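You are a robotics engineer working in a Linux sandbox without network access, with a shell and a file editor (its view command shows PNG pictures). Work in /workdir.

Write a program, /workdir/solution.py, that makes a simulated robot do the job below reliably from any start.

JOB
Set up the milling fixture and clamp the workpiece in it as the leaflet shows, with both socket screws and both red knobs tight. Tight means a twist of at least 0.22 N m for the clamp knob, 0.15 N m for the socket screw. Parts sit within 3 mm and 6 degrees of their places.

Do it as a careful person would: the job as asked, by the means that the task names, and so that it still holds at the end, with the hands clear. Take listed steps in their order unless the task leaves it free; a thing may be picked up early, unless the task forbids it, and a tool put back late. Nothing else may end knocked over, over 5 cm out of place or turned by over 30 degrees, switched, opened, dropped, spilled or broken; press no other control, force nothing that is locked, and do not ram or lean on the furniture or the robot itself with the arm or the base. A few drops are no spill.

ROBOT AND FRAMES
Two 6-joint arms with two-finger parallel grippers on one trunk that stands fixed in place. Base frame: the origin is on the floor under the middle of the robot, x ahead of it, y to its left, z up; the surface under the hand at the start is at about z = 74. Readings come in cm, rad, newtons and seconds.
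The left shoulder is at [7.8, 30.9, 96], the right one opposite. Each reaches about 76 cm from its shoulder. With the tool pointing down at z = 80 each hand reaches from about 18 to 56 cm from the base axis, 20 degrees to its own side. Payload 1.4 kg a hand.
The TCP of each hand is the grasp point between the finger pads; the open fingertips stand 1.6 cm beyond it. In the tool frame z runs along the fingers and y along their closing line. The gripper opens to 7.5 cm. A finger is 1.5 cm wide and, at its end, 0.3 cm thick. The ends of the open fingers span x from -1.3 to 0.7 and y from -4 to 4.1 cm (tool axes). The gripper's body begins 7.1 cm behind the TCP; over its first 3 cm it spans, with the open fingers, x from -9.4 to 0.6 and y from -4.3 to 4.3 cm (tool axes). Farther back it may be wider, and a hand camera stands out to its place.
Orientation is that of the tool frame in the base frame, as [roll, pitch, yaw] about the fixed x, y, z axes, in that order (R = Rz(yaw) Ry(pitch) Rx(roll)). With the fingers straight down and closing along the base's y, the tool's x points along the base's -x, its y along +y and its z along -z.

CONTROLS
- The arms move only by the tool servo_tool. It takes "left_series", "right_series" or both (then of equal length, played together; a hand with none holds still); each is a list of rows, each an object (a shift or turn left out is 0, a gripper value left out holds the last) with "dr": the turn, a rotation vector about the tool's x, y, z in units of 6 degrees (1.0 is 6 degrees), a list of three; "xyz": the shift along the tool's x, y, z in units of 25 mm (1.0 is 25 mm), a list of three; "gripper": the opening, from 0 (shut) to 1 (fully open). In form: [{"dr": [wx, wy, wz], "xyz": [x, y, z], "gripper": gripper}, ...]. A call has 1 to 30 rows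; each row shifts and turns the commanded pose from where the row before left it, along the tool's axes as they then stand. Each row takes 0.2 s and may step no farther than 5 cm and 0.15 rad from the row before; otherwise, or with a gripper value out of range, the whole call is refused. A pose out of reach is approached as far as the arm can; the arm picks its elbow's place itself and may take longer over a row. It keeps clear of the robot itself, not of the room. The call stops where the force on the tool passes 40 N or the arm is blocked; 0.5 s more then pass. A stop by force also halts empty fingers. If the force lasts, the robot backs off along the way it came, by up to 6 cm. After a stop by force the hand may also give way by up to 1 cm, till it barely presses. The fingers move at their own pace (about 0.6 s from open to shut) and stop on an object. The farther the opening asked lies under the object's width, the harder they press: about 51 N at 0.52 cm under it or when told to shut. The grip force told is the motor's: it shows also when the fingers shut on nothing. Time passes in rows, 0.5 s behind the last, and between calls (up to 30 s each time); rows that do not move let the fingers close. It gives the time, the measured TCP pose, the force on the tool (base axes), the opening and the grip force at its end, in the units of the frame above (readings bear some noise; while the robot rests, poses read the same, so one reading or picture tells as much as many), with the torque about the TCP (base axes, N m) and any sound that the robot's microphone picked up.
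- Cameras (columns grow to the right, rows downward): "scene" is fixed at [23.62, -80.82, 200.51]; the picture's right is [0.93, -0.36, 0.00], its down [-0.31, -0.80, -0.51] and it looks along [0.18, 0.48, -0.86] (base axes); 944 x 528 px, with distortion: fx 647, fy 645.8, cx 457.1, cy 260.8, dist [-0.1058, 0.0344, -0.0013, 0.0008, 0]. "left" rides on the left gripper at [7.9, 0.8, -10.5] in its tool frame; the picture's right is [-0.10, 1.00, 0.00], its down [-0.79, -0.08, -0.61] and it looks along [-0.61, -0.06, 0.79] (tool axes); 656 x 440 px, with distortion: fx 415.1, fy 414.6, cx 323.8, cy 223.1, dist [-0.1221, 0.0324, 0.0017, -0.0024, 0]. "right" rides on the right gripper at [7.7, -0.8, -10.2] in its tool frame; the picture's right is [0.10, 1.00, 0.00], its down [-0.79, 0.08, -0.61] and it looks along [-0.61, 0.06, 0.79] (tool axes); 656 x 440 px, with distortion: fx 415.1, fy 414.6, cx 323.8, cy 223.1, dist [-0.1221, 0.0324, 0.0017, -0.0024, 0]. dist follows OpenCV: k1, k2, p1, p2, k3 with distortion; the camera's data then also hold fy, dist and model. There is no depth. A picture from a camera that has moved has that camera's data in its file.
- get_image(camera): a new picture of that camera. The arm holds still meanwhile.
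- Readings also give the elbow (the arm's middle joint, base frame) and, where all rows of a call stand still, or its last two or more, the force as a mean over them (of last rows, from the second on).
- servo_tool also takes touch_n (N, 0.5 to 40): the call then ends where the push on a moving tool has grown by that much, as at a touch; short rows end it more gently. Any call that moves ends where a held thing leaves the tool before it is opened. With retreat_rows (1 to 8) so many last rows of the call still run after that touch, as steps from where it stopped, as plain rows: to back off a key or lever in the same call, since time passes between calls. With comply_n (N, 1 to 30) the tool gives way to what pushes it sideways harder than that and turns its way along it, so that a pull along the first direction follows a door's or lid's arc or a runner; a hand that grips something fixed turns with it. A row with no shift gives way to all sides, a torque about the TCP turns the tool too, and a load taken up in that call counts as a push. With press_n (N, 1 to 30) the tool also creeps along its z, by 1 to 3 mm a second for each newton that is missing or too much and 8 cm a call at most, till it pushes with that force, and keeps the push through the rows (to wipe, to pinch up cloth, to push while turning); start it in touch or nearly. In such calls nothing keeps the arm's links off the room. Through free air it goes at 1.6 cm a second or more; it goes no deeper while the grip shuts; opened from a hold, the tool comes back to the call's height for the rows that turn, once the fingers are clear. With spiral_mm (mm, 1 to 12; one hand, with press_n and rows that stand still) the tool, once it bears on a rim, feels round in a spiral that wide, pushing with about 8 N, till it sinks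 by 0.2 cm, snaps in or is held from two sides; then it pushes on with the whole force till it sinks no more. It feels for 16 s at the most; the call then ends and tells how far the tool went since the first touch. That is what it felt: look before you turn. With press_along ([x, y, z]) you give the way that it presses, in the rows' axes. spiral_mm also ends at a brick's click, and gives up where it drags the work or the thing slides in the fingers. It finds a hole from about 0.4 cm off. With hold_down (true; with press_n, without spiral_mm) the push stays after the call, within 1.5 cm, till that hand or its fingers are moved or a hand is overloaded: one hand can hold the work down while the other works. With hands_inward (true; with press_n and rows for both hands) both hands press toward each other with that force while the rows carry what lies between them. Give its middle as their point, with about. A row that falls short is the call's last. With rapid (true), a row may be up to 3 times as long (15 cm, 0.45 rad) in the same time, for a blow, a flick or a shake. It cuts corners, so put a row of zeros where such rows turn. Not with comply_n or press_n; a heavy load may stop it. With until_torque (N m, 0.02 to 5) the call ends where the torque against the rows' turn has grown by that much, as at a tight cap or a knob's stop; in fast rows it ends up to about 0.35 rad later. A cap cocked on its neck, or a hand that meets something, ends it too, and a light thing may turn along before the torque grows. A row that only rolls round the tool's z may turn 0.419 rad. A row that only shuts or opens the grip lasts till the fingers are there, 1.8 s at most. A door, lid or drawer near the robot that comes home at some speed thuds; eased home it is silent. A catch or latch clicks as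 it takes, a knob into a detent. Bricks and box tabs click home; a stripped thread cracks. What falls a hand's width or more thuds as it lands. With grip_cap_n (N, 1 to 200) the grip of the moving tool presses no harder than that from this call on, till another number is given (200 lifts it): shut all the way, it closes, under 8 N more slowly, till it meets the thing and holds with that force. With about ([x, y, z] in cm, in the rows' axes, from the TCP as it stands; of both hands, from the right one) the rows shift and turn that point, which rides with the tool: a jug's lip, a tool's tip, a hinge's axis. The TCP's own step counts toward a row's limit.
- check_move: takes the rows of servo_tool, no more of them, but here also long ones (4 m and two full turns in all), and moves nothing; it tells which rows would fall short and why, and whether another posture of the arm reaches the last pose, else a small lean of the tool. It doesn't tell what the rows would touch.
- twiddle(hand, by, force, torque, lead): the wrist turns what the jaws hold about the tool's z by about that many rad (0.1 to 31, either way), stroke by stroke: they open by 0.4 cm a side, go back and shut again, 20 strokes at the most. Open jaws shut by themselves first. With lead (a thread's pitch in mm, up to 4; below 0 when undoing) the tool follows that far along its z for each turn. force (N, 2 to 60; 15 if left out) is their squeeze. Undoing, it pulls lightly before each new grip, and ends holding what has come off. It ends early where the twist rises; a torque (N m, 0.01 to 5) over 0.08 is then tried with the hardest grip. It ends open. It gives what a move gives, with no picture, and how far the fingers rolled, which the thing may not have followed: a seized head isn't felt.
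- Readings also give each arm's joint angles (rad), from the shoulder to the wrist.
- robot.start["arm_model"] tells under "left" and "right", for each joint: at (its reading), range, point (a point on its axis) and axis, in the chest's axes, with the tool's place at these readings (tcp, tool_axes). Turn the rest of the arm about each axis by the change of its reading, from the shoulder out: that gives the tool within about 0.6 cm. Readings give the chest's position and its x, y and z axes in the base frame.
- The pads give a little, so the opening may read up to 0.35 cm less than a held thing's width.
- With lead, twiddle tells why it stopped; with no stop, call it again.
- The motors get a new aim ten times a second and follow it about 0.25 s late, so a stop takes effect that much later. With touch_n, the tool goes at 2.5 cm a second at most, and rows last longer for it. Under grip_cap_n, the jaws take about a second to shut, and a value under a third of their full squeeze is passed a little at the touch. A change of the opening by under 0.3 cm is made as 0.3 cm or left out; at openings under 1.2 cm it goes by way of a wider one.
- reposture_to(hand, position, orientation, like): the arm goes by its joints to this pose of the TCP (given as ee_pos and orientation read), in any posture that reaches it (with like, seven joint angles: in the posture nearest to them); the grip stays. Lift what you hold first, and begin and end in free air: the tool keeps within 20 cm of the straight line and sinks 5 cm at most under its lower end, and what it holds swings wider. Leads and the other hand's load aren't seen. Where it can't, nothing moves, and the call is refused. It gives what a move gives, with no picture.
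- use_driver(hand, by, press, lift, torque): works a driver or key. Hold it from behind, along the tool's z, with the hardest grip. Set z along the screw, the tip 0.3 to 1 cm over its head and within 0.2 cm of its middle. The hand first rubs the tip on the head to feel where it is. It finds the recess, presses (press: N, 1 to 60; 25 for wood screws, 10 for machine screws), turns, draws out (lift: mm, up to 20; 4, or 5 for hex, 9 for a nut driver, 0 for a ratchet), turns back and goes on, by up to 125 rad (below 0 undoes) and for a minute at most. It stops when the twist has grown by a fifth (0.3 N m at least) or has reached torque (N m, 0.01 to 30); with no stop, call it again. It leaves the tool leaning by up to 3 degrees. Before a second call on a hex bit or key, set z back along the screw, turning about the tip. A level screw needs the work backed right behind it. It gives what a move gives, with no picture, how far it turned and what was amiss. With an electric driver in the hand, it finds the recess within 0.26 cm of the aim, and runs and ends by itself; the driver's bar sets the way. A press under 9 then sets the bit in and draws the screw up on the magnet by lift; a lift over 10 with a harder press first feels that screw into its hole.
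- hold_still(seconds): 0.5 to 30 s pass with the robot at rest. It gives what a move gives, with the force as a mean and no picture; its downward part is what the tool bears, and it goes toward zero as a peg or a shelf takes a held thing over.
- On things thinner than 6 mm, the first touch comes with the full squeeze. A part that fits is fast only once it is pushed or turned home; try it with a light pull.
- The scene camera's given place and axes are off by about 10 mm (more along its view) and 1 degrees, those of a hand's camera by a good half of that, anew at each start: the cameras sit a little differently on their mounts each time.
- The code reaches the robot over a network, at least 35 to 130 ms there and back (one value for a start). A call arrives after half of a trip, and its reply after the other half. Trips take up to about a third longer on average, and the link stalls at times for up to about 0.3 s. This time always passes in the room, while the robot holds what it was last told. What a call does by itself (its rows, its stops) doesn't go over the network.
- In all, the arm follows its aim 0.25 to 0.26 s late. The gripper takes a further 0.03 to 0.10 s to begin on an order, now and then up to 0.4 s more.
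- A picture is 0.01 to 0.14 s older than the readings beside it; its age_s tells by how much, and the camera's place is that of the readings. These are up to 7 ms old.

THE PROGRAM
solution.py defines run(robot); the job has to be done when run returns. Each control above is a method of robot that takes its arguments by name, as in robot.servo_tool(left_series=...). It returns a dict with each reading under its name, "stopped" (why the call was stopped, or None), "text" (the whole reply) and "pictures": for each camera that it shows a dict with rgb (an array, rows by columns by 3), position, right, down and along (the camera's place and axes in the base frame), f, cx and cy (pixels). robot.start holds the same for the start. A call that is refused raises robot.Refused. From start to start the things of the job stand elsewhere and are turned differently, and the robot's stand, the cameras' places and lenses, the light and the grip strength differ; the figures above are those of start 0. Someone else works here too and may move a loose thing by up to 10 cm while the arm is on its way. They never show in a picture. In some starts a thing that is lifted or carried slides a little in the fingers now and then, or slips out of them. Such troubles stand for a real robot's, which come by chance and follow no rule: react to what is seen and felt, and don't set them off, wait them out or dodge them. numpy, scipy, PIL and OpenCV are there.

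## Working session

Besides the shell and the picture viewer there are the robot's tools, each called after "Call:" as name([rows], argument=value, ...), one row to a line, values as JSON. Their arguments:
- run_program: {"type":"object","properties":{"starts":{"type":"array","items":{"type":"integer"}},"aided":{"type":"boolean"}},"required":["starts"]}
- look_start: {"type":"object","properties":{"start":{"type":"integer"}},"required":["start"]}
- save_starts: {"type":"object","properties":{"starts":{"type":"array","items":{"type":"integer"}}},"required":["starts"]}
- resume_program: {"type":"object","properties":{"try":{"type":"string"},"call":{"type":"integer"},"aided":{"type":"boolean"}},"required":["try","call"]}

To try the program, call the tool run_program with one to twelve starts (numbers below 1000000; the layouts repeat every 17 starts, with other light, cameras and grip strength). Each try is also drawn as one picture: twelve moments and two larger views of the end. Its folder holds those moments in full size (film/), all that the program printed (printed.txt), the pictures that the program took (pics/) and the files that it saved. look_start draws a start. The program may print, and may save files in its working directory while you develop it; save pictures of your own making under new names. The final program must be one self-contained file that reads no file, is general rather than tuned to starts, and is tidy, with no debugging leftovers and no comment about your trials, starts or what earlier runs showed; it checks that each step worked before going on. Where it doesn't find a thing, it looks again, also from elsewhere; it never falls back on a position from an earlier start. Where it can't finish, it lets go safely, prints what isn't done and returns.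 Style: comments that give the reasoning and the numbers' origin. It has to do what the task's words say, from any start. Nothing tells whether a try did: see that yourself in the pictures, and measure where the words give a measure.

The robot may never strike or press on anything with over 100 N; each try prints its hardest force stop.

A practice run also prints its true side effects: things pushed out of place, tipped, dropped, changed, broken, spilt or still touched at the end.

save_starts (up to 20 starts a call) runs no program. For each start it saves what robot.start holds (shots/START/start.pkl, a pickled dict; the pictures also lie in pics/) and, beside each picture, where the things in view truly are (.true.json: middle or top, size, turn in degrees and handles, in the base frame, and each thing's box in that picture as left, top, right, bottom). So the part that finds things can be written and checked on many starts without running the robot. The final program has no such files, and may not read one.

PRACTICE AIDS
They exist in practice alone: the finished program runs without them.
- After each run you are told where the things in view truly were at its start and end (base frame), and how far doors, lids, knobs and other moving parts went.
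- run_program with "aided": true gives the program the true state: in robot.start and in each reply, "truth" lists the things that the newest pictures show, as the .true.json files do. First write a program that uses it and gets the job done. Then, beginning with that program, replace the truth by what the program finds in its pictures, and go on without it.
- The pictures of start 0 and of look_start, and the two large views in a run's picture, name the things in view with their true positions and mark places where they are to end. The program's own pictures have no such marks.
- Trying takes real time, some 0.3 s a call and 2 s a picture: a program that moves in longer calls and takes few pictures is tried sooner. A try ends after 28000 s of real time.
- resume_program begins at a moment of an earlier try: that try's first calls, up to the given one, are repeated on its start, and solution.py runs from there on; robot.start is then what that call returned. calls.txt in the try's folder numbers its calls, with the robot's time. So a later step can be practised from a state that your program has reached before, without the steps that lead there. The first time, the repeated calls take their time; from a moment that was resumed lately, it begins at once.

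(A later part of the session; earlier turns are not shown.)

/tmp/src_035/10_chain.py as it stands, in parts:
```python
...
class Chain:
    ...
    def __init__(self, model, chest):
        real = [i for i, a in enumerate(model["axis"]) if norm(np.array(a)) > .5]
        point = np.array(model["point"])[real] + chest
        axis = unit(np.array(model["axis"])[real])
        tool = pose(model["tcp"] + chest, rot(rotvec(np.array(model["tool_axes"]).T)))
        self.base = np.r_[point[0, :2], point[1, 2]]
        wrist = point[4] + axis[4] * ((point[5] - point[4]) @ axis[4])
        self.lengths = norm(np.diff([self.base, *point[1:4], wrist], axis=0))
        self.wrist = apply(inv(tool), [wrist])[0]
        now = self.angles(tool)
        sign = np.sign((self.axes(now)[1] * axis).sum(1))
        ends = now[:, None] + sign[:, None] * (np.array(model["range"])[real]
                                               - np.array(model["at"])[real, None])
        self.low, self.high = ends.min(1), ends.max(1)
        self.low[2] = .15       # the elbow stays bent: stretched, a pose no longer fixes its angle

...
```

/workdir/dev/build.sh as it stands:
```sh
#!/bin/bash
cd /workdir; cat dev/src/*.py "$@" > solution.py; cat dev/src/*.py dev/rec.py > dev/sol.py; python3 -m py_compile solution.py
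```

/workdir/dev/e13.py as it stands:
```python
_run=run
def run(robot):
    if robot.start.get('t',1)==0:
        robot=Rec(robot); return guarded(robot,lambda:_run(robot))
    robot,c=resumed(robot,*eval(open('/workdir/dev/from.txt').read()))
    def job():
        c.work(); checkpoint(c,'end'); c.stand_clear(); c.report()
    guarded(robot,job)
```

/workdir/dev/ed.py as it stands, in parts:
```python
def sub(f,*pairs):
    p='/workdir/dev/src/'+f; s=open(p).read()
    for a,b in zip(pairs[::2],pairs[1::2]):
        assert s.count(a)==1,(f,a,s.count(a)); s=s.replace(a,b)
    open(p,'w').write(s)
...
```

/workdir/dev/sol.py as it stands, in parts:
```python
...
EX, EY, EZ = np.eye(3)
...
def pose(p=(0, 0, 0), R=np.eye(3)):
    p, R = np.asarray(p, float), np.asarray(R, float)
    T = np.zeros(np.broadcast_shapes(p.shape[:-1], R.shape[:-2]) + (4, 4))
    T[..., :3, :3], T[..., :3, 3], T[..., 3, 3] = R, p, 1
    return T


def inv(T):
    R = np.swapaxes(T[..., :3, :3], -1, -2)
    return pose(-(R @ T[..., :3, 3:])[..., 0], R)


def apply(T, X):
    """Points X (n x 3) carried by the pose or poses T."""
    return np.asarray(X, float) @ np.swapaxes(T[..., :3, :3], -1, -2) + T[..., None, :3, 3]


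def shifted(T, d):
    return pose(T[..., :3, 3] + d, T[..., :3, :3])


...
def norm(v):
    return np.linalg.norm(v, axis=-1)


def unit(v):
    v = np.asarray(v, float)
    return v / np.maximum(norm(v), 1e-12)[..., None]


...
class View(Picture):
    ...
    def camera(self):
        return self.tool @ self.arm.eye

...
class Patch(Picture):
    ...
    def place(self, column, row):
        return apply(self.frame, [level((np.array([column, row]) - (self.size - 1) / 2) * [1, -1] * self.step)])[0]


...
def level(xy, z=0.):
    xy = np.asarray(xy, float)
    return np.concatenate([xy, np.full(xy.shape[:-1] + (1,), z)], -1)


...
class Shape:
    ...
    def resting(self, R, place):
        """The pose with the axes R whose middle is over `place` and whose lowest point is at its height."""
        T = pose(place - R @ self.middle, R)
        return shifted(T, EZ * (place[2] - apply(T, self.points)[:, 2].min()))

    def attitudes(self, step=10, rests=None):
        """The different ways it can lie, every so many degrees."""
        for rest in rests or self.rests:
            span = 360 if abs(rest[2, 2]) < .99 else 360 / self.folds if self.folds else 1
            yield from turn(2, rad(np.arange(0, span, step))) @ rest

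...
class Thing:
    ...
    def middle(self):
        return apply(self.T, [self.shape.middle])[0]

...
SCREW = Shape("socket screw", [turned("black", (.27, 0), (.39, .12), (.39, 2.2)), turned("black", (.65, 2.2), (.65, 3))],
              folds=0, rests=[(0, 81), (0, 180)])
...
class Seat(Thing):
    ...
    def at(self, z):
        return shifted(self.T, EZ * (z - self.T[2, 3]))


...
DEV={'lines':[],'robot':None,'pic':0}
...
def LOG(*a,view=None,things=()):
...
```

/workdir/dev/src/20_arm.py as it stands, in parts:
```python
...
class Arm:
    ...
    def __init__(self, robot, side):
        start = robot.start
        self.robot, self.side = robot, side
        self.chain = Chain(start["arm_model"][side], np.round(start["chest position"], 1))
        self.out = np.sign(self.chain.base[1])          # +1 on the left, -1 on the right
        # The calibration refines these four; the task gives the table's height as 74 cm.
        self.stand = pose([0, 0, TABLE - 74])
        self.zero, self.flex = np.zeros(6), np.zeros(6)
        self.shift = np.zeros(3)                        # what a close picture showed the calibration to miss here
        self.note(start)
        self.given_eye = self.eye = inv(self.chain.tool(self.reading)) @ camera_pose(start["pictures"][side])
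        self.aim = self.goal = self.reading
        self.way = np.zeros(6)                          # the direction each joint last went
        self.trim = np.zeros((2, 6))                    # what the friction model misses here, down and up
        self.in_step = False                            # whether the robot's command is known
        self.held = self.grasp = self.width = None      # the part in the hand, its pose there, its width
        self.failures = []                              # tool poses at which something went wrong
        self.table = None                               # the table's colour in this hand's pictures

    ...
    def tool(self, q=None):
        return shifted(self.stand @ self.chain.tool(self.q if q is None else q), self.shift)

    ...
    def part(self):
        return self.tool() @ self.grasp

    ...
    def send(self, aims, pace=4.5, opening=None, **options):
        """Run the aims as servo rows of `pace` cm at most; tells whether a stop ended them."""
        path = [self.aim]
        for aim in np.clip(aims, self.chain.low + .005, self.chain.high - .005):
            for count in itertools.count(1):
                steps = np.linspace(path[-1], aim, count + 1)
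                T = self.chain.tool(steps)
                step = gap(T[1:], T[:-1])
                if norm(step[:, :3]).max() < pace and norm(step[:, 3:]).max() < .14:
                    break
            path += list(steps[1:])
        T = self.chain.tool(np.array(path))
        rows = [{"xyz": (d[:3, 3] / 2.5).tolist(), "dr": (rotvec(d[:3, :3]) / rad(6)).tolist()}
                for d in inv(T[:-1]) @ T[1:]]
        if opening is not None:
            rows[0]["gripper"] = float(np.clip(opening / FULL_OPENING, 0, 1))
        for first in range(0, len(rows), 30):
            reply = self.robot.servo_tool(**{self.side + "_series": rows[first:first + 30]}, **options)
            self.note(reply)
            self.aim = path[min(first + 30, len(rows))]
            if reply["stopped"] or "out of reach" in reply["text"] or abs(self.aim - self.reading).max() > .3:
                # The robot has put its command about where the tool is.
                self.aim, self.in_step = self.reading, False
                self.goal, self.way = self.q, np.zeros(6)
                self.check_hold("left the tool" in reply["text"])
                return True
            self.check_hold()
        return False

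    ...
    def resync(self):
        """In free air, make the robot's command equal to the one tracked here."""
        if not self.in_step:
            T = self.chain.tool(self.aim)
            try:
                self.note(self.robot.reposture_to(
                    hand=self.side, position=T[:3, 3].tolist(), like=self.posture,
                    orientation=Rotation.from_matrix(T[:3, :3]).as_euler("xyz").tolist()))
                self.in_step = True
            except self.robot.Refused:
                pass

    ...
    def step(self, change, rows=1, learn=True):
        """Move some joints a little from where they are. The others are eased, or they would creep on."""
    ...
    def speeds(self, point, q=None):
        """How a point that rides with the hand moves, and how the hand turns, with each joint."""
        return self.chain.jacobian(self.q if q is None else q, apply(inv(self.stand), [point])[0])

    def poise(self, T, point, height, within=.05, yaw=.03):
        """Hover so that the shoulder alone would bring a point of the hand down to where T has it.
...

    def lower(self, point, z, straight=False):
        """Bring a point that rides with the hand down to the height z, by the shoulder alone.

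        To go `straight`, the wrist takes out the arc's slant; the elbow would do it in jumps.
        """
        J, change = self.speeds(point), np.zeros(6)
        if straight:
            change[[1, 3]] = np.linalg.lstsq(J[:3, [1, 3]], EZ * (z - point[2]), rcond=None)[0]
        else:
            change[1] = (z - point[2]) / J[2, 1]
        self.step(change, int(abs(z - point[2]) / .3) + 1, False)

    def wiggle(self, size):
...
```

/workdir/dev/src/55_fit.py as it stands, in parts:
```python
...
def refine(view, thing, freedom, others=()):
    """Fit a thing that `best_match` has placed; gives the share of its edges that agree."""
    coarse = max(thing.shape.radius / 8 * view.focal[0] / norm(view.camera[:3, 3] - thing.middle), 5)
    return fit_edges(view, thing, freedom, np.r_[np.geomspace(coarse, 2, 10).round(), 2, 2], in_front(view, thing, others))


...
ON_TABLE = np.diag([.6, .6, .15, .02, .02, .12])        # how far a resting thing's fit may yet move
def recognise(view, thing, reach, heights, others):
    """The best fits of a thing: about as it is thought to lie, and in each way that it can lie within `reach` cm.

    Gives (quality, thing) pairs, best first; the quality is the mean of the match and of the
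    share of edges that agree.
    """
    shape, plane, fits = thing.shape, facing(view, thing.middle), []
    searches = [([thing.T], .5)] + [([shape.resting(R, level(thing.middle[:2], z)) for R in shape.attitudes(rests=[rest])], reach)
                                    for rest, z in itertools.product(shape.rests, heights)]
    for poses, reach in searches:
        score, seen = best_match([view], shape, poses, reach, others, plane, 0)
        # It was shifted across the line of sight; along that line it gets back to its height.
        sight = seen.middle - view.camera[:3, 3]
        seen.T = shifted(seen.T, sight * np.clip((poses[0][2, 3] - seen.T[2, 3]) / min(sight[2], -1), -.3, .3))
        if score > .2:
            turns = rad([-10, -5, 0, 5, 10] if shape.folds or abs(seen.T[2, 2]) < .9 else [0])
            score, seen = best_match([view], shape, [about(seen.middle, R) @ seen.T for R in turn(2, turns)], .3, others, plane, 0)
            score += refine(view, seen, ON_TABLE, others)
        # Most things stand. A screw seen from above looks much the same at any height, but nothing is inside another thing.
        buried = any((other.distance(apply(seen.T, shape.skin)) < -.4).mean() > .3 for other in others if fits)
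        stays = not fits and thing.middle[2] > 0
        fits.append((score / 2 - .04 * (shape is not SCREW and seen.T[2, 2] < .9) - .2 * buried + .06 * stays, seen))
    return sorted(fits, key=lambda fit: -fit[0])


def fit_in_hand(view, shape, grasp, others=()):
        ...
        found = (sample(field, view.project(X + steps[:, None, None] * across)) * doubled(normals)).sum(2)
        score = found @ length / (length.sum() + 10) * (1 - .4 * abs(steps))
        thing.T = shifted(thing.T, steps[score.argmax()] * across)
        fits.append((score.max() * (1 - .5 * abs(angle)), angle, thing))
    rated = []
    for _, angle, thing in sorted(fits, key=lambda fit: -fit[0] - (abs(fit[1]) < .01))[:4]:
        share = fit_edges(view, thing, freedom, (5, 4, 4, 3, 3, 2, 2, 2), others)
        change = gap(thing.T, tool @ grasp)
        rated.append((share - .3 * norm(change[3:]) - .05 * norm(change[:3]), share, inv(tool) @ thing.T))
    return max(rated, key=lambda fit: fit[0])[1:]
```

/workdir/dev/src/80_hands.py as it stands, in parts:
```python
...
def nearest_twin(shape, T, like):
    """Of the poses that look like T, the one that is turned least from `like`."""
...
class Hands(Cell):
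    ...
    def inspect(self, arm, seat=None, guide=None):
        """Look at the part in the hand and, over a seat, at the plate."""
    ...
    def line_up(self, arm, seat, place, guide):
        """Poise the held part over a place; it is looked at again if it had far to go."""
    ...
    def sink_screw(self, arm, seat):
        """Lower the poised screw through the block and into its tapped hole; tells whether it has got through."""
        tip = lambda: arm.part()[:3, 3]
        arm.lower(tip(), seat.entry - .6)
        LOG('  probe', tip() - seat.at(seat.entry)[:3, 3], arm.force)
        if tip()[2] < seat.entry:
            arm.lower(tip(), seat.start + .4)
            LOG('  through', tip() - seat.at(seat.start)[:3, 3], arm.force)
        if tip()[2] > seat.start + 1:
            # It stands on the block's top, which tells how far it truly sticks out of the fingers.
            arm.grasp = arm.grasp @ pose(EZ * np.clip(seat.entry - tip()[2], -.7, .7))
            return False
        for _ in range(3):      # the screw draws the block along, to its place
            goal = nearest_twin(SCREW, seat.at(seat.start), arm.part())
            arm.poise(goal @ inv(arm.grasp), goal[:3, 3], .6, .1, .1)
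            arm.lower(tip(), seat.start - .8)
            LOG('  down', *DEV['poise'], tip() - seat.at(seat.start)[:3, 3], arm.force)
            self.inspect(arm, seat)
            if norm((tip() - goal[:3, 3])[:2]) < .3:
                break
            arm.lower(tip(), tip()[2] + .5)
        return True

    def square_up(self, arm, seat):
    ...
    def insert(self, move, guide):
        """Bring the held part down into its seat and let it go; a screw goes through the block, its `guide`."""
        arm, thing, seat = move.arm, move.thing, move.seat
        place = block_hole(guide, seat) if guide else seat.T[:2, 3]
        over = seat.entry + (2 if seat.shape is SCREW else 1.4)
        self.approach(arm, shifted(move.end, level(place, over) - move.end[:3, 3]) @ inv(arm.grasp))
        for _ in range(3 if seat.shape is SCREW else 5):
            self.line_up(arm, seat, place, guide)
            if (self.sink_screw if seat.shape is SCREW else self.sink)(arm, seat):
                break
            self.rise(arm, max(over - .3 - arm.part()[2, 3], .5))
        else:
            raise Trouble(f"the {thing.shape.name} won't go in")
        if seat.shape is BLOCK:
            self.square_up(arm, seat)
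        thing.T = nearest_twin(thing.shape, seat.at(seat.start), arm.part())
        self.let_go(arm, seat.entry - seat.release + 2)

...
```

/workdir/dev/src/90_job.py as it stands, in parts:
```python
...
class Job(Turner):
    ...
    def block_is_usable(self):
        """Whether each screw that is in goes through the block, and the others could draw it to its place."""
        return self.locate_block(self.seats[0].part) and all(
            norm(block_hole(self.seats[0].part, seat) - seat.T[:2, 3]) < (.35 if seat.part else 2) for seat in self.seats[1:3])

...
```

```bash
cd /workdir && cp -r dev/src /tmp/src_036 && cat > /tmp/p1.py <<'EOF'
import sys; sys.path.insert(0,'dev')
from ed import *
sub('10_chain.py','self.low[2] = .15 ','self.low[2] = .2  ')
sub('20_arm.py','''        self.in_step = False                            # whether the robot's command is known
''','''        self.unchecked = np.inf                         # rows since the robot's command was last known exactly
''',
'''        for first in range(0, len(rows), 30):
''','''        self.unchecked += len(rows)
        for first in range(0, len(rows), 30):
''',
'self.aim, self.in_step = self.reading, False','self.aim, self.unchecked = self.reading, np.inf',
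'''        """In free air, make the robot's command equal to the one tracked here."""
        if not self.in_step:
''','''        """In free air, make the robot's command equal to the one tracked here; row by row they drift apart."""
        if self.unchecked > 150:
''',
'self.in_step = True','self.unchecked = 0',
'''    def lower(self, point, z, straight=False):
        """Bring a point that rides with the hand down to the height z, by the shoulder alone.

        To go `straight`, the wrist takes out the arc's slant; the elbow would do it in jumps.
        """
        J, change = self.speeds(point), np.zeros(6)
        if straight:
            change[[1, 3]] = np.linalg.lstsq(J[:3, [1, 3]], EZ * (z - point[2]), rcond=None)[0]
        else:
            change[1] = (z - point[2]) / J[2, 1]
        self.step(change, int(abs(z - point[2]) / .3) + 1, False)
''','''    def lower(self, point, z):
        """Bring a point that rides with the hand down to the height z, by the shoulder alone."""
        self.step(np.eye(6)[1] * (z - point[2]) / self.speeds(point)[2, 1], int(abs(z - point[2]) / .3) + 1, False)
''')
sub('55_fit.py','''        rated.append((share - .3 * norm(change[3:]) - .05 * norm(change[:3]), share, inv(tool) @ thing.T))
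''','''        # Parts seldom tip in the fingers, and seen end on they fit at any angle.
        doubt = .15 * (norm(change[3:]) > .07) + .3 * norm(change[3:]) + .05 * norm(change[:3])
        rated.append((share - doubt, share, inv(tool) @ thing.T))
''',
'''            score += refine(view, seen, ON_TABLE, others)
''','''            score += refine(view, seen, ON_TABLE, others)
            sight, rise = seen.middle - view.camera[:3, 3], seen.T[2, 3] - poses[0][2, 3]
            seen.T = shifted(seen.T, sight * (np.clip(rise, -.25, .25) - rise) / min(sight[2], -5))
''')
sub('80_hands.py','''        for _ in range(3):      # the screw draws the block along, to its place
            goal = nearest_twin(SCREW, seat.at(seat.start), arm.part())
            arm.poise(goal @ inv(arm.grasp), goal[:3, 3], .6, .1, .1)
            arm.lower(tip(), seat.start - .8)
            LOG('  down', *DEV['poise'], tip() - seat.at(seat.start)[:3, 3], arm.force)
            self.inspect(arm, seat)
            if norm((tip() - goal[:3, 3])[:2]) < .3:
                break
            arm.lower(tip(), tip()[2] + .5)
        return True
''','''        # It draws the block along, to its place. The thread's start takes it from about 2 mm off.
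        for within in (.15, .15, .2, .3):
            goal = nearest_twin(SCREW, seat.at(seat.start), arm.part())
            arm.poise(goal @ inv(arm.grasp), goal[:3, 3], .6, .07, .1)
            arm.lower(tip(), seat.start - .8)
            LOG('  down', *DEV['poise'], tip() - seat.at(seat.start)[:3, 3], arm.force)
            self.inspect(arm, seat)
            arm.grasp = arm.grasp @ pose(EZ * np.clip(-tip()[2], -.5, .5))     # it stands on the plate now
            if norm((tip() - goal[:3, 3])[:2]) < within:
                break
            arm.lower(tip(), tip()[2] + .5)
        return True
''',
'''        for _ in range(3 if seat.shape is SCREW else 5):
            self.line_up(arm, seat, place, guide)
''','''        for offset in (0, 0, .25, -.25, .45):       # cm along the line of sight, which the camera judges worst
            self.line_up(arm, seat, place + offset * unit(((arm.tool() @ arm.eye)[:2, 3] - place)), guide)
''')
sub('90_job.py','< (.35 if seat.part else 2)','< (.7 if seat.part else 2)')
EOF
python3 /tmp/p1.py; cat dev/ed.py; grep -n "in_step\|straight=" dev/src/*.py; sed -n 1,200p dev/src/60_find.py
```

```text
def sub(f,*pairs):
    p='/workdir/dev/src/'+f; s=open(p).read()
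    for a,b in zip(pairs[::2],pairs[1::2]):
        assert s.count(a)==1,(f,a,s.count(a)); s=s.replace(a,b)
    open(p,'w').write(s)
def cut(f,a,b,new):
    p='/workdir/dev/src/'+f; s=open(p).read()
    i=s.index(a); j=s.index(b,i+1) if b else len(s); open(p,'w').write(s[:i]+new+s[j:])
# --------------------------------------------------------------------------- finding things on the table

TABLE_MIDDLE, TABLE_HALF = np.array([8., 0]), np.array([27.5, 65])      # the part of it that the arms reach
EXPECTED = {PLUG_BLOCK: 1, KEY_BLOCK: 1, KEY: 1, KNOB: 2, POST: 2, BLOCK: 1, PIN: 2, WASHER: 2,
            STRAP: 2, BUTTON: 2, SCREW: 2, WORKPIECE: 1, BALL: 1}


def table_colour(views):
    """The commonest colour where the table must be, beside the plate."""
    spots = corners(np.arange(-15, 20, 1.), np.r_[-60:-18, 18:60], [TABLE])
    return np.median(np.vstack([sample(view.image, view.project(spots[view.shows(spots)])) for view in views]), axis=0)


def find_leaflet(views):
    """The leaflet's foot is a straight line with bare table before it and none behind."""
    frame = pose([32, 0, TABLE])
    patches = [Patch(view, frame, (24, 55), .5) for view in views]
    seen = sum(patch.open for patch in patches)
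    bare = sum(patch.open & coloured(patch.image, patch.view.arm.table, "table") for patch in patches)
    table = np.where(seen > 0, np.where(bare > .3 * seen, 1, -1), 0).astype(np.float32)
    behind, before = corners((.5, 2, 4, 6), np.arange(-20, 21), [0]), corners((-.7, -1.5, -3), np.arange(-20, 21), [0])
    beside = corners((0, 1, 2, 3), (-24, -23, -22, 22, 23, 24), [0])
    T = pose(corners(np.arange(16, 44, .5), np.arange(-24, 25, 1.5), [TABLE])[:, None], turn(2, rad(np.arange(-40, 41, 2))))
    value = lambda X: sample(table, (apply(T, X) - frame[:3, 3])[..., :2] * [2, -2] + (patches[0].size - 1) / 2).sum(-1)
    score = value(before) + value(beside) - value(behind)
    return Thing(LEAFLET, T[np.unravel_index(score.argmax(), score.shape)])


def candidates(views, colour, known, middle, half, heights):
    """Places where most views show the colour and no known thing accounts for it; largest first."""
    loose = [(coloured(view.image, view.arm.table, colour) & view.open, view.covered(known, 4) == 0) for view in views]
    loose = [(cv2.dilate(cv2.morphologyEx((mask & clear).view(np.uint8), cv2.MORPH_OPEN, np.ones((3, 3), np.uint8)),
                         np.ones((5, 5), np.uint8)), clear) for mask, clear in loose]
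    found = []
    for z in heights:
        votes = voters = 0
        for view, (mask, clear) in zip(views, loose):
            patch = Patch(view, pose(level(middle, z)), half, .25)
            patch.fine = 1
            weight = patch.open * patch.redrawn(clear) / norm(view.camera[:3, 3] - patch.on_level(
                np.dstack(np.meshgrid(*map(np.arange, patch.size))), z)) ** 2
            votes, voters = votes + weight * patch.redrawn(mask), voters + weight
        _, _, stats, middles = cv2.connectedComponentsWithStats((votes > .6 * voters + 1e-4).view(np.uint8))
        found += [(area / 16, patch.place(*at)) for area, at in zip(stats[1:, 4], middles[1:]) if area > 5]
    kept = []
    for area, place in sorted(found, key=lambda x: -x[0]):
        if all(norm((place - other)[:2]) > 1 + .4 * np.sqrt(size) for size, other in kept):
            kept.append((area, place))
    return kept


def best_views(views, place, radius, known, count=3):
    """The nearest views that show all round a place."""
    X = place + np.vstack([radius * circle(8), radius / 2 * circle(4), [[0, 0, 0], EZ]])
    rated = []
    for view in views:
        eye = view.camera[:3, 3]
        shown = view.shows(X)
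        if shown.mean() > .4 and unit(eye - place)[2] > .4:
            for thing in known:
                shown &= ~thing.hides(eye, X) | (thing.distance(X) < 0)
            rated.append((shown.mean() ** 4 / norm(eye - place), view))
    rated.sort(key=lambda x: -x[0])
    return [view for rating, view in rated[:count] if rating > .3 * rated[0][0]]


def support(place, known):
    """The heights at which something over a place may rest."""
    heights = {TABLE}
    for thing in known:
        for piece in thing.shape.pieces:
            if not piece.turned and thing.T[2, 2] > .99 and thing.shape is not LEAFLET:
                top = thing.T[2, 3] + piece.points[:, 2].max()
                if piece.distance(apply(inv(thing.T), [np.r_[place[:2], top - .1]]))[0] < .9:
                    heights.add(round(top, 1))
    return sorted(heights)


def identify(views, shapes, place, area, known):
    """The best fit of each shape that could be what is seen at a place; the best one first."""
    fits = []
    for shape in shapes:
        own = best_views(views, place, shape.radius * .8, known)
        if own and .025 < area / shape.radius ** 2 < 8:
            heights = [TABLE + .5] if shape is KEY else support(place, known) if shape.radius < 6 else [TABLE]
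            poses = [shape.resting(R, level(place[:2], z)) for R in shape.attitudes() for z in heights]
            fits.append(best_match(own, shape, poses, .6 + .5 * shape.radius, known))
    return sorted(fits, key=lambda fit: -fit[0])


def overlap(a, b):
    """Whether two things would take up much the same room."""
    return (b.distance(apply(a.T, a.shape.skin)) < .15).mean() > .45


def survey(views, known, middle, half, ghosts=()):
    """The things that are still missing, as far as the views show them in a part of the table.

    The large and the bright are taken first, and explain their pixels. `ghosts` are earlier
    finds that a close look didn't bear out; the same one isn't believed a third time.
    """
    missing = {shape: count - sum(thing.shape is shape for thing in known) for shape, count in EXPECTED.items()}
    known, found = list(known), []
    for colour in ("wood", "red", "blue", "yellow", "black", "steel"):
        shapes = [shape for shape in EXPECTED if shape.colour == colour and missing[shape] > 0]
        heights = (TABLE + .6, TABLE + 1.9, TABLE + 3) + (TABLE + 9.6,) * (KEY in shapes)
        for area, place in candidates(views, colour, known, middle, half, heights) if shapes else ():
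            if all(thing.distance(place[None])[0] > .2 for _, thing in found):
                fits = identify(views, [shape for shape in shapes if (shape is KEY) == (place[2] > 5)], place, area, known)
                fits = [(score, thing) for score, thing in fits if score > (.33 if colour == "steel" else .4)
                        and not any(overlap(thing, other) for other in known)
                        and sum(ghost.shape is thing.shape and overlap(thing, ghost) for ghost in ghosts) < 2]
                if fits:
                    found.append(fits[0])
                    known.append(fits[0][1])
    found.sort(key=lambda fit: -fit[0])
    LOG('survey', ' '.join(f'{t.shape.name[-5:]}:{x:.2f}' + (str(t.middle[:2].round(1)) if len(found) < 5 or x < .45 else '') for x, t in found))
    return [thing for shape, count in missing.items() for thing in [thing for _, thing in found if thing.shape is shape][:count]]
```

```bash
cd /workdir && cat > /tmp/p2.py <<'EOF'
import sys; sys.path.insert(0,'dev')
from ed import *
sub('55_fit.py','''    searches = [([thing.T], .5)] + [([shape.resting(R, level(thing.middle[:2], z)) for R in shape.attitudes(rests=[rest])], reach)
                                    for rest, z in itertools.product(shape.rests, heights)]
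''','''    lifts = [z - apply(thing.T, shape.points)[:, 2].min() for z in heights]
    searches = [([shifted(thing.T, EZ * next((lift for lift in lifts if abs(lift) < .5), 0))], .5)]
    searches += [([shape.resting(R, level(thing.middle[:2], z)) for R in shape.attitudes(rests=[rest])], reach)
                 for rest, z in itertools.product(shape.rests, heights)]
''')
EOF
python3 /tmp/p2.py; dev/build.sh dev/rec.py dev/e13.py; ls runs/036_start42 | grep -v "^[ov]_\|^ck_" ; du -sh runs; df -h /workdir | tail -1
```

```text
calls.txt
dev.txt
film
film.png
log.pkl
pics
printed.txt
search_1079.pkl
search_412.pkl
search_938.pkl
solution.py
views_137.pkl
11G	runs
/dev/vda        252G   12G   70G  15% /
```

Call:
run_program(starts=[34,35,36,38,39,40,41,43,45,46], aided=true)

```text
start 34: the program ran to its end; ended at 3823 s after 1946 calls; force stops 0; side effects: none; picture: runs/037_start34/film.png
truly, at the start (base frame, cm): rest button middle [56.0, 19.0, 75.2], turned -86.0 degrees; rest button middle [43.6, 13.3, 75.2], turned -178.0 degrees; shoulder pin middle [61.1, 23.4, 75.9], turned 106.0 degrees; shoulder pin middle [54.6, 13.0, 75.9], turned 173.0 degrees; heel post middle [32.3, 36.0, 76.1], turned 127.0 degrees; heel post middle [37.0, 10.3, 76.1], turned -26.0 degrees; tooling ball middle [62.5, 30.4, 76.1], turned -54.0 degrees; aluminum workpiece middle [62.9, 9.9, 74.9], turned -131.0 degrees; strap clamp middle [31.6, -9.9, 74.6], turned 115.0 degrees; thick washer middle [56.5, -53.5, 74.4], turned 152.0 degrees; strap clamp middle [34.8, -43.7, 74.6], turned 113.0 degrees; thick washer middle [65.0, -24.8, 74.4], turned -133.0 degrees; setting block middle [46.4, -30.0, 74.8], turned 67.0 degrees; clamp knob middle [36.5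, -22.0, 75.2], turned 49.0 degrees; clamp knob middle [44.1, -41.9, 75.2], turned -138.0 degrees; socket screw middle [37.9, -29.4, 74.5], turned -153.0 degrees
truly, at the end (base frame, cm): shoulder pin middle [48.2, -1.2, 76.7], turned 143.0 degrees; heel post middle [46.7, -15.8, 76.9], turned 37.0 degrees; tooling ball middle [53.3, -10.8, 76.9], turned -99.0 degrees; aluminum workpiece middle [46.7, -5.0, 78.1], turned -90.0 degrees; strap clamp middle [46.7, 2.9, 79.6], turned 90.0 degrees; thick washer middle [46.7, 2.8, 80.6], turned -135.0 degrees; strap clamp middle [46.7, -13.1, 79.6], turned -91.0 degrees; thick washer middle [46.6, -12.8, 80.6], turned -121.0 degrees; setting block middle [53.3, -0.5, 76.8], turned 88.0 degrees; clamp knob middle [46.7, -12.8, 82.2], turned -28.0 degrees; clamp knob middle [46.7, 2.8, 82.2], turned -155.0 degrees; socket screw middle [53.3, 1.4, 76.9], turned -128.0 degrees; socket screw middle [53.3, -2.2, 76.9], turned 42.0 degrees; yellow hex key middle [55.2, -42.8, 79.5], turned 2.0 degrees
The fixture is set up and the workpiece is clamped.

start 35: the program ran to its end; ended at 2281 s after 1108 calls; force stops 0; side effects: none; picture: runs/037_start35/film.png
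truly, at the start (base frame, cm): rest button middle [48.1, 43.6, 75.2], turned 163.0 degrees; rest button middle [50.8, 52.1, 75.2], turned -52.0 degrees; shoulder pin middle [59.6, 23.9, 75.9], turned -45.0 degrees; shoulder pin middle [36.4, 21.4, 75.9], turned -6.0 degrees; heel post middle [53.1, 33.4, 76.1], turned -62.0 degrees; heel post middle [32.5, 18.8, 76.1], turned 40.0 degrees; tooling ball middle [59.8, 10.3, 76.1], turned -5.0 degrees; aluminum workpiece middle [68.4, 36.7, 74.9], turned -128.0 degrees; strap clamp middle [35.1, 0.0, 74.6], turned -11.0 degrees; thick washer middle [47.4, -29.9, 74.4], turned -118.0 degrees; strap clamp middle [41.4, -13.0, 74.6], turned 136.0 degrees; thick washer middle [47.0, -36.1, 74.4], turned -166.0 degrees; setting block middle [39.5, 9.6, 74.8], turned -101.0 degrees; clamp knob middle [31.3, -29.1, 75.2], turned -1.0 degrees; clamp knob middle [36.8, -23.2, 75.2], turned 19.0 degrees; socket screw middle [68.0, -35.8, 74.5], turned -28.0 degrees
truly, at the end (base frame, cm): rest button middle [47.0, 36.0, 75.2], turned 164.0 degrees; heel post middle [53.1, 33.4, 76.1], turned -62.0 degrees; heel post middle [32.5, 18.8, 76.1], turned 40.0 degrees; tooling ball middle [59.8, 10.3, 76.1], turned -5.0 degrees; aluminum workpiece middle [68.4, 36.7, 74.9], turned -128.0 degrees; strap clamp middle [35.1, 0.0, 74.6], turned -11.0 degrees; thick washer middle [47.4, -29.9, 74.4], turned -118.0 degrees; thick washer middle [47.0, -36.1, 74.4], turned -166.0 degrees; setting block middle [53.3, 9.7, 76.8], turned -93.0 degrees; socket screw middle [53.3, 11.4, 76.9], turned 65.0 degrees; plug block middle [36.5, 36.6, 75.0], turned -107.0 degrees
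Giving up: the rest button couldn't be fitted
Not done: fit the rest button, fit the tooling ball, fit the heel post, fit the heel post, fit the workpiece, fit the strap clamp, fit the strap clamp, fit the washer, fit the washer, fit the clamp knob, fit the clamp knob

start 36: the program ran to its end; ended at 2747 s after 1357 calls; force stops 0; side effects: none; picture: runs/037_start36/film.png
truly, at the start (base frame, cm): rest button middle [44.9, 10.5, 75.2], turned 15.0 degrees; rest button middle [49.3, 12.2, 75.2], turned 18.0 degrees; shoulder pin middle [27.0, -6.5, 75.9], turned 65.0 degrees; shoulder pin middle [52.5, 3.0, 75.9], turned 97.0 degrees; heel post middle [58.2, 0.6, 76.1], turned 33.0 degrees; heel post middle [44.4, 5.2, 76.1], turned -66.0 degrees; tooling ball middle [42.6, 20.0, 76.1], turned -49.0 degrees; aluminum workpiece middle [55.3, 25.3, 74.9], turned -112.0 degrees; strap clamp middle [29.7, -23.7, 74.6], turned -20.0 degrees; thick washer middle [48.3, -65.5, 74.4], turned 173.0 degrees; strap clamp middle [27.1, -46.3, 74.6], turned -66.0 degrees; thick washer middle [34.8, -48.2, 74.4], turned 97.0 degrees; setting block middle [55.4, -7.1, 74.8], turned 59.0 degrees; clamp knob middle [48.1, -58.8, 75.2], turned -27.0 degrees; clamp knob middle [66.3, -30.7, 75.2], turned -147.0 degrees; socket screw middle [54.9, -19.3, 74.5], turned -41.0 degrees
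truly, at the end (base frame, cm): shoulder pin middle [43.2, -11.2, 76.7], turned -38.0 degrees; shoulder pin middle [40.2, -18.8, 76.7], turned 67.0 degrees; heel post middle [41.7, -25.8, 76.9], turned 78.0 degrees; tooling ball middle [48.3, -20.8, 76.9], turned -50.0 degrees; aluminum workpiece middle [41.7, -15.0, 78.1], turned 90.0 degrees; strap clamp middle [41.7, -23.0, 79.6], turned -90.0 degrees; strap clamp middle [41.7, -7.0, 79.6], turned 90.0 degrees; thick washer middle [41.8, -7.2, 80.6], turned -173.0 degrees; setting block middle [48.4, -10.4, 76.8], turned 91.0 degrees; clamp knob middle [41.7, -7.2, 82.2], turned 81.0 degrees; clamp knob middle [41.7, -22.8, 82.2], turned -80.0 degrees; socket screw middle [48.3, -12.2, 76.9], turned -66.0 degrees; socket screw middle [48.3, -8.6, 76.9], turned 148.0 degrees; yellow hex key middle [42.0, -50.4, 79.5], turned 2.0 degrees; key block middle [41.8, -45.4, 75.5], turned -88.0 degrees
The fixture is set up and the workpiece is clamped.

start 38: the program ran to its end; ended at 1610 s after 914 calls; force stops 0; side effects: none; picture: runs/037_start38/film.png
truly, at the start (base frame, cm): rest button middle [61.3, 13.2, 75.2], turned 100.0 degrees; rest button middle [24.0, 21.3, 75.2], turned 17.0 degrees; shoulder pin middle [33.3, 5.3, 75.9], turned 175.0 degrees; shoulder pin middle [52.3, 21.8, 75.9], turned -83.0 degrees; heel post middle [29.3, 5.6, 76.1], turned 91.0 degrees; heel post middle [24.0, 4.1, 76.1], turned -130.0 degrees; tooling ball middle [26.4, 0.5, 76.1], turned 107.0 degrees; aluminum workpiece middle [51.4, 12.2, 74.9], turned -47.0 degrees; strap clamp middle [26.7, -8.2, 74.6], turned -78.0 degrees; thick washer middle [58.9, -23.0, 74.4], turned -52.0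 degrees; strap clamp middle [37.0, -62.4, 74.6], turned 28.0 degrees; thick washer middle [42.5, -39.0, 74.4], turned 105.0 degrees; setting block middle [44.0, -29.3, 74.8], turned 10.0 degrees; clamp knob middle [30.2, -47.4, 75.2], turned 160.0 degrees; clamp knob middle [27.7, -23.8, 75.2], turned 19.0 degrees; socket screw middle [46.0, -53.1, 74.5], turned -29.0 degrees
truly, at the end (base frame, cm): rest button middle [61.3, 13.2, 75.2], turned 100.0 degrees; rest button middle [24.0, 21.3, 75.2], turned 17.0 degrees; shoulder pin middle [33.3, 5.3, 75.9], turned 175.0 degrees; shoulder pin middle [52.3, 21.8, 75.9], turned -83.0 degrees; heel post middle [29.3, 5.6, 76.1], turned 91.0 degrees; heel post middle [24.0, 4.1, 76.1], turned -130.0 degrees; tooling ball middle [26.4, 0.5, 76.1], turned 107.0 degrees; aluminum workpiece middle [51.4, 12.2, 74.9], turned -47.0 degrees; strap clamp middle [26.7, -8.2, 74.6], turned -78.0 degrees; thick washer middle [58.9, -23.0, 74.4], turned -52.0 degrees; strap clamp middle [37.0, -62.4, 74.6], turned 28.0 degrees; thick washer middle [42.5, -39.0, 74.4], turned 105.0 degrees; setting block middle [45.9, -7.9, 76.8], turned -112.0 degrees; clamp knob middle [30.2, -47.4, 75.2], turned 160.0 degrees; clamp knob middle [27.7, -23.8, 75.2], turned 19.0 degrees; socket screw middle [44.6, -45.3, 74.5], turned -50.0 degrees
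Giving up: the setting block is not found
Not done: fit the setting block, fit the socket screw, fit the socket screw, fit the shoulder pin, fit the shoulder pin, fit the rest button, fit the rest button, fit the tooling ball, fit the heel post, fit the heel post, fit the workpiece, fit the strap clamp, fit the strap clamp, fit the washer, fit the washer, fit the clamp knob, fit the clamp knob

start 39: the program ran to its end; ended at 3321 s after 1681 calls; force stops 0; side effects: none; picture: runs/037_start39/film.png
truly, at the start (base frame, cm): rest button middle [31.7, 6.7, 75.2], turned 179.0 degrees; rest button middle [31.4, -19.8, 75.2], turned 24.0 degrees; shoulder pin middle [30.1, 2.6, 75.9], turned -107.0 degrees; shoulder pin middle [39.3, 36.7, 75.9], turned -80.0 degrees; heel post middle [46.4, 13.0, 76.1], turned 105.0 degrees; heel post middle [33.3, 11.6, 76.1], turned 69.0 degrees; tooling ball middle [58.9, -3.9, 76.1], turned 54.0 degrees; aluminum workpiece middle [54.6, 17.2, 74.9], turned -116.0 degrees; strap clamp middle [61.5, -31.5, 74.6], turned -46.0 degrees; thick washer middle [33.8, -48.8, 74.4], turned -158.0 degrees; strap clamp middle [39.6, -26.6, 74.6], turned -83.0 degrees; thick washer middle [28.3, -30.7, 74.4], turned 7.0 degrees; setting block middle [29.4, -41.1, 74.8], turned 98.0 degrees; clamp knob middle [41.9, -48.2, 75.2], turned 105.0 degrees; clamp knob middle [39.5, -35.5, 75.2], turned 40.0 degrees; socket screw middle [29.2, -11.1, 74.5], turned 175.0 degrees
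truly, at the end (base frame, cm): shoulder pin middle [43.2, -1.2, 76.7], turned -136.0 degrees; shoulder pin middle [40.2, -8.8, 76.7], turned 132.0 degrees; heel post middle [41.7, -15.8, 76.9], turned 99.0 degrees; tooling ball middle [48.3, -10.8, 76.9], turned 55.0 degrees; aluminum workpiece middle [41.7, -5.0, 78.1], turned 90.0 degrees; strap clamp middle [41.6, -13.0, 79.6], turned -90.0 degrees; thick washer middle [41.7, 2.8, 80.6], turned -145.0 degrees; strap clamp middle [41.7, 3.0, 79.6], turned 90.0 degrees; setting block middle [48.2, -0.3, 76.8], turned -90.0 degrees; clamp knob middle [41.7, 2.8, 82.2], turned -158.0 degrees; clamp knob middle [41.7, -12.8, 82.2], turned -25.0 degrees; socket screw middle [48.3, -2.2, 76.9], turned -116.0 degrees; yellow hex key middle [50.2, -35.6, 79.5], turned -7.0 degrees
The fixture is set up and the workpiece is clamped.

start 40: the program ran to its end; ended at 1977 s after 1111 calls; force stops 1, the hardest at 40 N; side effects: none; picture: runs/037_start40/film.png
truly, at the start (base frame, cm): rest button middle [52.3, 26.6, 75.2], turned -98.0 degrees; rest button middle [34.6, 35.2, 75.2], turned -111.0 degrees; shoulder pin middle [58.7, 26.7, 75.9], turned 33.0 degrees; shoulder pin middle [40.2, -0.6, 75.9], turned -42.0 degrees; heel post middle [63.6, 4.9, 74.8], turned 85.0 degrees; heel post middle [57.4, 36.3, 76.1], turned 25.0 degrees; tooling ball middle [36.7, 29.4, 76.1], turned 116.0 degrees; aluminum workpiece middle [67.6, 14.1, 74.9], turned 172.0 degrees; strap clamp middle [40.7, -44.0, 74.6], turned -12.0 degrees; thick washer middle [42.5, -23.3, 74.4], turned 142.0 degrees; strap clamp middle [34.6, -10.9, 74.6], turned 76.0 degrees; thick washer middle [49.5, -46.2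, 74.4], turned -63.0 degrees; setting block middle [72.4, -33.8, 74.8], turned 35.0 degrees; clamp knob middle [42.1, -10.7, 75.2], turned -9.0 degrees; clamp knob middle [39.1, -30.9, 75.2], turned 108.0 degrees; socket screw middle [49.9, -24.0, 74.5], turned -88.0 degrees
truly, at the end (base frame, cm): rest button middle [52.3, 26.6, 75.2], turned -98.0 degrees; rest button middle [34.6, 35.2, 75.2], turned -111.0 degrees; shoulder pin middle [58.7, 26.7, 75.9], turned 33.0 degrees; shoulder pin middle [40.2, -0.6, 75.9], turned -42.0 degrees; heel post middle [63.6, 4.9, 74.8], turned 85.0 degrees; heel post middle [57.4, 36.3, 76.1], turned 25.0 degrees; tooling ball middle [36.7, 29.4, 76.1], turned 116.0 degrees; aluminum workpiece middle [67.6, 14.1, 74.9], turned 172.0 degrees; strap clamp middle [40.7, -44.0, 74.6], turned -12.0 degrees; thick washer middle [42.5, -23.3, 74.4], turned 142.0 degrees; strap clamp middle [34.6, -10.9, 74.6], turned 76.0 degrees; thick washer middle [49.5, -46.2, 74.4], turned -63.0 degrees; setting block middle [58.3, -0.3, 76.8], turned -92.0 degrees; clamp knob middle [42.1, -10.7, 75.2], turned -9.0 degrees; clamp knob middle [39.1, -30.9, 75.2], turned 108.0 degrees; socket screw middle [58.3, -2.2, 76.9], turned -123.0 degrees
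Giving up: the socket screw is not found
Not done: tighten the setting block, tighten the socket screw, fit the socket screw, fit the shoulder pin, fit the shoulder pin, fit the rest button, fit the rest button, fit the tooling ball, fit the heel post, fit the heel post, fit the workpiece, fit the strap clamp, fit the strap clamp, fit the washer, fit the washer, fit the clamp knob, fit the clamp knob

start 41: the program ran to its end; ended at 2942 s after 1631 calls; force stops 1, the hardest at 40 N; side effects: none; picture: runs/037_start41/film.png
truly, at the start (base frame, cm): rest button middle [51.4, 29.3, 75.2], turned 86.0 degrees; rest button middle [59.6, 22.4, 75.2], turned 135.0 degrees; shoulder pin middle [33.3, 5.7, 75.9], turned -114.0 degrees; shoulder pin middle [32.1, 30.7, 75.9], turned -14.0 degrees; heel post middle [50.5, 24.7, 76.1], turned -106.0 degrees; heel post middle [38.0, 6.3, 76.1], turned -26.0 degrees; tooling ball middle [30.6, 22.5, 76.1], turned 44.0 degrees; aluminum workpiece middle [63.8, 13.6, 74.9], turned 54.0 degrees; strap clamp middle [34.8, -23.9, 74.6], turned 159.0 degrees; thick washer middle [45.2, -32.1, 74.4], turned -47.0 degrees; strap clamp middle [33.1, -32.7, 74.6], turned 0.0 degrees; thick washer middle [50.0, -53.5, 74.4], turned -105.0 degrees; setting block middle [36.5, -8.7, 74.8], turned 105.0 degrees; clamp knob middle [37.9, -42.2, 75.2], turned -172.0 degrees; clamp knob middle [39.1, -56.1, 75.2], turned 78.0 degrees; socket screw middle [47.9, -39.0, 74.5], turned 121.0 degrees
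truly, at the end (base frame, cm): rest button middle [45.2, -6.2, 76.0], turned 71.0 degrees; rest button middle [48.2, -13.8, 76.0], turned -46.0 degrees; shoulder pin middle [48.2, -6.2, 76.7], turned -143.0 degrees; shoulder pin middle [45.2, -13.8, 76.7], turned -134.0 degrees; heel post middle [20.7, -6.9, 5.4], turned 42.0 degrees; heel post middle [46.7, 0.8, 76.9], turned -40.0 degrees; tooling ball middle [53.3, -15.8, 76.9], turned 1.0 degrees; aluminum workpiece middle [63.9, 13.6, 74.9], turned 54.0 degrees; strap clamp middle [34.8, -23.9, 74.6], turned 159.0 degrees; strap clamp middle [33.1, -32.7, 74.6], turned 0.0 degrees; thick washer middle [50.0, -53.5, 74.4], turned -105.0 degrees; setting block middle [53.3, -5.3, 76.8], turned 87.0 degrees; clamp knob middle [37.9, -42.2, 75.2], turned -172.0 degrees; clamp knob middle [39.1, -56.1, 75.2], turned 78.0 degrees; socket screw middle [53.3, -3.6, 76.9], turned 142.0 degrees; socket screw middle [53.3, -7.2, 76.9], turned -116.0 degrees
Giving up: the heel post is not found
Not done: fit the heel post, fit the workpiece, fit the strap clamp, fit the strap clamp, fit the washer, fit the washer, fit the clamp knob, fit the clamp knob

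start 43: the program did not end by itself; ended at 220 s after 135 calls; force stops 0; side effects: none; picture: runs/037_start43/film.png
truly, at the start (base frame, cm): rest button middle [44.1, 15.7, 75.2], turned -60.0 degrees; rest button middle [36.7, 0.1, 75.2], turned -71.0 degrees; shoulder pin middle [55.7, 22.1, 75.9], turned 135.0 degrees; shoulder pin middle [61.6, 10.7, 75.9], turned -131.0 degrees; heel post middle [37.0, 24.0, 76.1], turned 145.0 degrees; heel post middle [35.3, 30.4, 76.1], turned 138.0 degrees; tooling ball middle [35.8, 34.4, 76.1], turned -30.0 degrees; aluminum workpiece middle [66.5, 20.6, 74.9], turned 118.0 degrees; strap clamp middle [42.7, -20.5, 74.6], turned 158.0 degrees; thick washer middle [68.7, -11.8, 74.4], turned -102.0 degrees; strap clamp middle [38.2, 6.6, 74.6], turned -154.0 degrees; thick washer middle [49.2, -32.6, 74.4], turned -120.0 degrees; setting block middle [51.8, -20.1, 74.8], turned 166.0 degrees; clamp knob middle [36.4, -50.3, 75.2], turned 159.0 degrees; clamp knob middle [42.3, -11.7, 75.2], turned 87.0 degrees; socket screw middle [55.6, -53.5, 74.5], turned -103.0 degrees
truly, at the end (base frame, cm): rest button middle [44.1, 15.7, 75.2], turned -60.0 degrees; rest button middle [36.7, 0.1, 75.2], turned -71.0 degrees; shoulder pin middle [55.7, 22.1, 75.9], turned 135.0 degrees; shoulder pin middle [61.6, 10.7, 75.9], turned -131.0 degrees; tooling ball middle [35.8, 34.4, 76.1], turned -30.0 degrees; aluminum workpiece middle [66.5, 20.6, 74.9], turned 118.0 degrees; strap clamp middle [42.7, -20.5, 74.6], turned 158.0 degrees; thick washer middle [68.7, -11.8, 74.4], turned -102.0 degrees; strap clamp middle [38.2, 6.6, 74.6], turned -154.0 degrees; thick washer middle [49.2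, -32.6, 74.4], turned -120.0 degrees; setting block middle [51.8, -20.1, 74.8], turned 166.0 degrees; clamp knob middle [36.4, -50.3, 75.2], turned 159.0 degrees; clamp knob middle [42.3, -11.7, 75.2], turned 87.0 degrees; socket screw middle [55.6, -53.5, 74.5], turned -103.0 degrees; socket screw middle [65.1, -3.9, 74.5], turned -49.0 degrees; plug block middle [45.0, 30.0, 75.0], turned -90.0 degrees

start 45: the program ran to its end; ended at 1254 s after 726 calls; force stops 0; side effects: none; picture: runs/037_start45/film.png
truly, at the start (base frame, cm): rest button middle [52.2, 49.7, 75.2], turned -152.0 degrees; rest button middle [29.8, 37.1, 75.2], turned 149.0 degrees; shoulder pin middle [46.2, 27.9, 76.7], turned -120.0 degrees; shoulder pin middle [47.9, 54.4, 75.9], turned 139.0 degrees; heel post middle [32.7, 7.2, 76.1], turned -118.0 degrees; heel post middle [55.7, 41.0, 76.1], turned -139.0 degrees; tooling ball middle [34.1, 11.7, 76.1], turned 87.0 degrees; aluminum workpiece middle [54.9, 31.6, 74.9], turned 93.0 degrees; strap clamp middle [37.5, -42.7, 74.6], turned -67.0 degrees; thick washer middle [36.5, -29.4, 74.4], turned 83.0 degrees; strap clamp middle [33.0, -2.1, 74.6], turned 0.0 degrees; thick washer middle [33.2, -33.9, 74.4], turned -126.0 degrees; setting block middle [61.5, 10.5, 74.8], turned 37.0 degrees; clamp knob middle [41.3, -14.5, 75.2], turned -65.0 degrees; clamp knob middle [47.8, -35.3, 75.2], turned 16.0 degrees; socket screw middle [64.8, -13.8, 74.5], turned -86.0 degrees
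truly, at the end (base frame, cm): rest button middle [52.2, 49.7, 75.2], turned -152.0 degrees; shoulder pin middle [46.2, 27.9, 76.7], turned -120.0 degrees; shoulder pin middle [47.9, 54.4, 75.9], turned 139.0 degrees; heel post middle [32.7, 7.2, 76.1], turned -118.0 degrees; heel post middle [55.7, 41.0, 76.1], turned -139.0 degrees; tooling ball middle [34.1, 11.7, 76.1], turned 87.0 degrees; aluminum workpiece middle [54.9, 31.6, 74.9], turned 93.0 degrees; strap clamp middle [37.5, -42.7, 74.6], turned -67.0 degrees; thick washer middle [36.5, -29.4, 74.4], turned 83.0 degrees; strap clamp middle [33.0, -2.1, 74.6], turned 0.0 degrees; thick washer middle [33.2, -33.9, 74.4], turned -126.0 degrees; setting block middle [51.9, 9.4, 76.8], turned 86.0 degrees; clamp knob middle [41.3, -14.5, 75.2], turned -65.0 degrees; clamp knob middle [47.8, -35.3, 75.2], turned 16.0 degrees; socket screw middle [64.8, -13.8, 74.5], turned -86.0 degrees; socket screw middle [59.5, 2.3, 74.5], turned -141.0 degrees
Giving up: the setting block is not found
Not done: fit the setting block, fit the socket screw, fit the socket screw, fit the shoulder pin, fit the shoulder pin, fit the rest button, fit the rest button, fit the tooling ball, fit the heel post, fit the heel post, fit the workpiece, fit the strap clamp, fit the strap clamp, fit the washer, fit the washer, fit the clamp knob, fit the clamp knob

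start 46: the program ran to its end; ended at 4223 s after 2124 calls; force stops 0; side effects: none; picture: runs/037_start46/film.png
truly, at the start (base frame, cm): rest button middle [37.7, 4.6, 75.2], turned 160.0 degrees; rest button middle [52.5, 7.6, 74.8], turned -33.0 degrees; shoulder pin middle [35.8, 8.0, 75.9], turned -180.0 degrees; shoulder pin middle [43.1, -10.4, 75.9], turned -14.0 degrees; heel post middle [52.9, 11.4, 76.1], turned 94.0 degrees; heel post middle [37.4, 24.8, 76.1], turned 36.0 degrees; tooling ball middle [62.9, 17.5, 76.1], turned -143.0 degrees; aluminum workpiece middle [78.4, 12.0, 74.9], turned 80.0 degrees; strap clamp middle [39.9, -42.3, 74.6], turned 20.0 degrees; thick washer middle [48.3, -53.7, 74.4], turned 51.0 degrees; strap clamp middle [55.3, -54.5, 74.6], turned 79.0 degrees; thick washer middle [37.3, -6.3, 74.4], turned -15.0 degrees; setting block middle [46.7, -31.7, 74.8], turned -35.0 degrees; clamp knob middle [48.0, -38.7, 75.2], turned 44.0 degrees; clamp knob middle [68.0, -23.5, 75.2], turned 145.0 degrees; socket screw middle [56.2, -28.6, 74.5], turned 83.0 degrees
truly, at the end (base frame, cm): rest button middle [50.2, -6.2, 76.0], turned 115.0 degrees; shoulder pin middle [50.2, -13.8, 76.7], turned 150.0 degrees; heel post middle [51.7, 0.8, 76.9], turned 18.0 degrees; heel post middle [51.7, -20.8, 76.9], turned 36.0 degrees; tooling ball middle [58.3, -15.8, 76.9], turned -175.0 degrees; aluminum workpiece middle [51.7, -10.0, 78.1], turned 90.0 degrees; strap clamp middle [51.7, -1.9, 79.6], turned 90.0 degrees; thick washer middle [51.7, -17.8, 80.6], turned 95.0 degrees; strap clamp middle [51.7, -17.9, 79.6], turned -90.0 degrees; thick washer middle [51.6, -2.2, 80.6], turned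 -1.0 degrees; setting block middle [58.3, -5.3, 76.8], turned -87.0 degrees; clamp knob middle [51.7, -2.2, 82.2], turned 103.0 degrees; clamp knob middle [51.7, -17.8, 82.2], turned 90.0 degrees; socket screw middle [58.3, -3.6, 76.9], turned -173.0 degrees; socket screw middle [58.3, -7.2, 76.9], turned -41.0 degrees
The fixture is set up and the workpiece is clamped.
```

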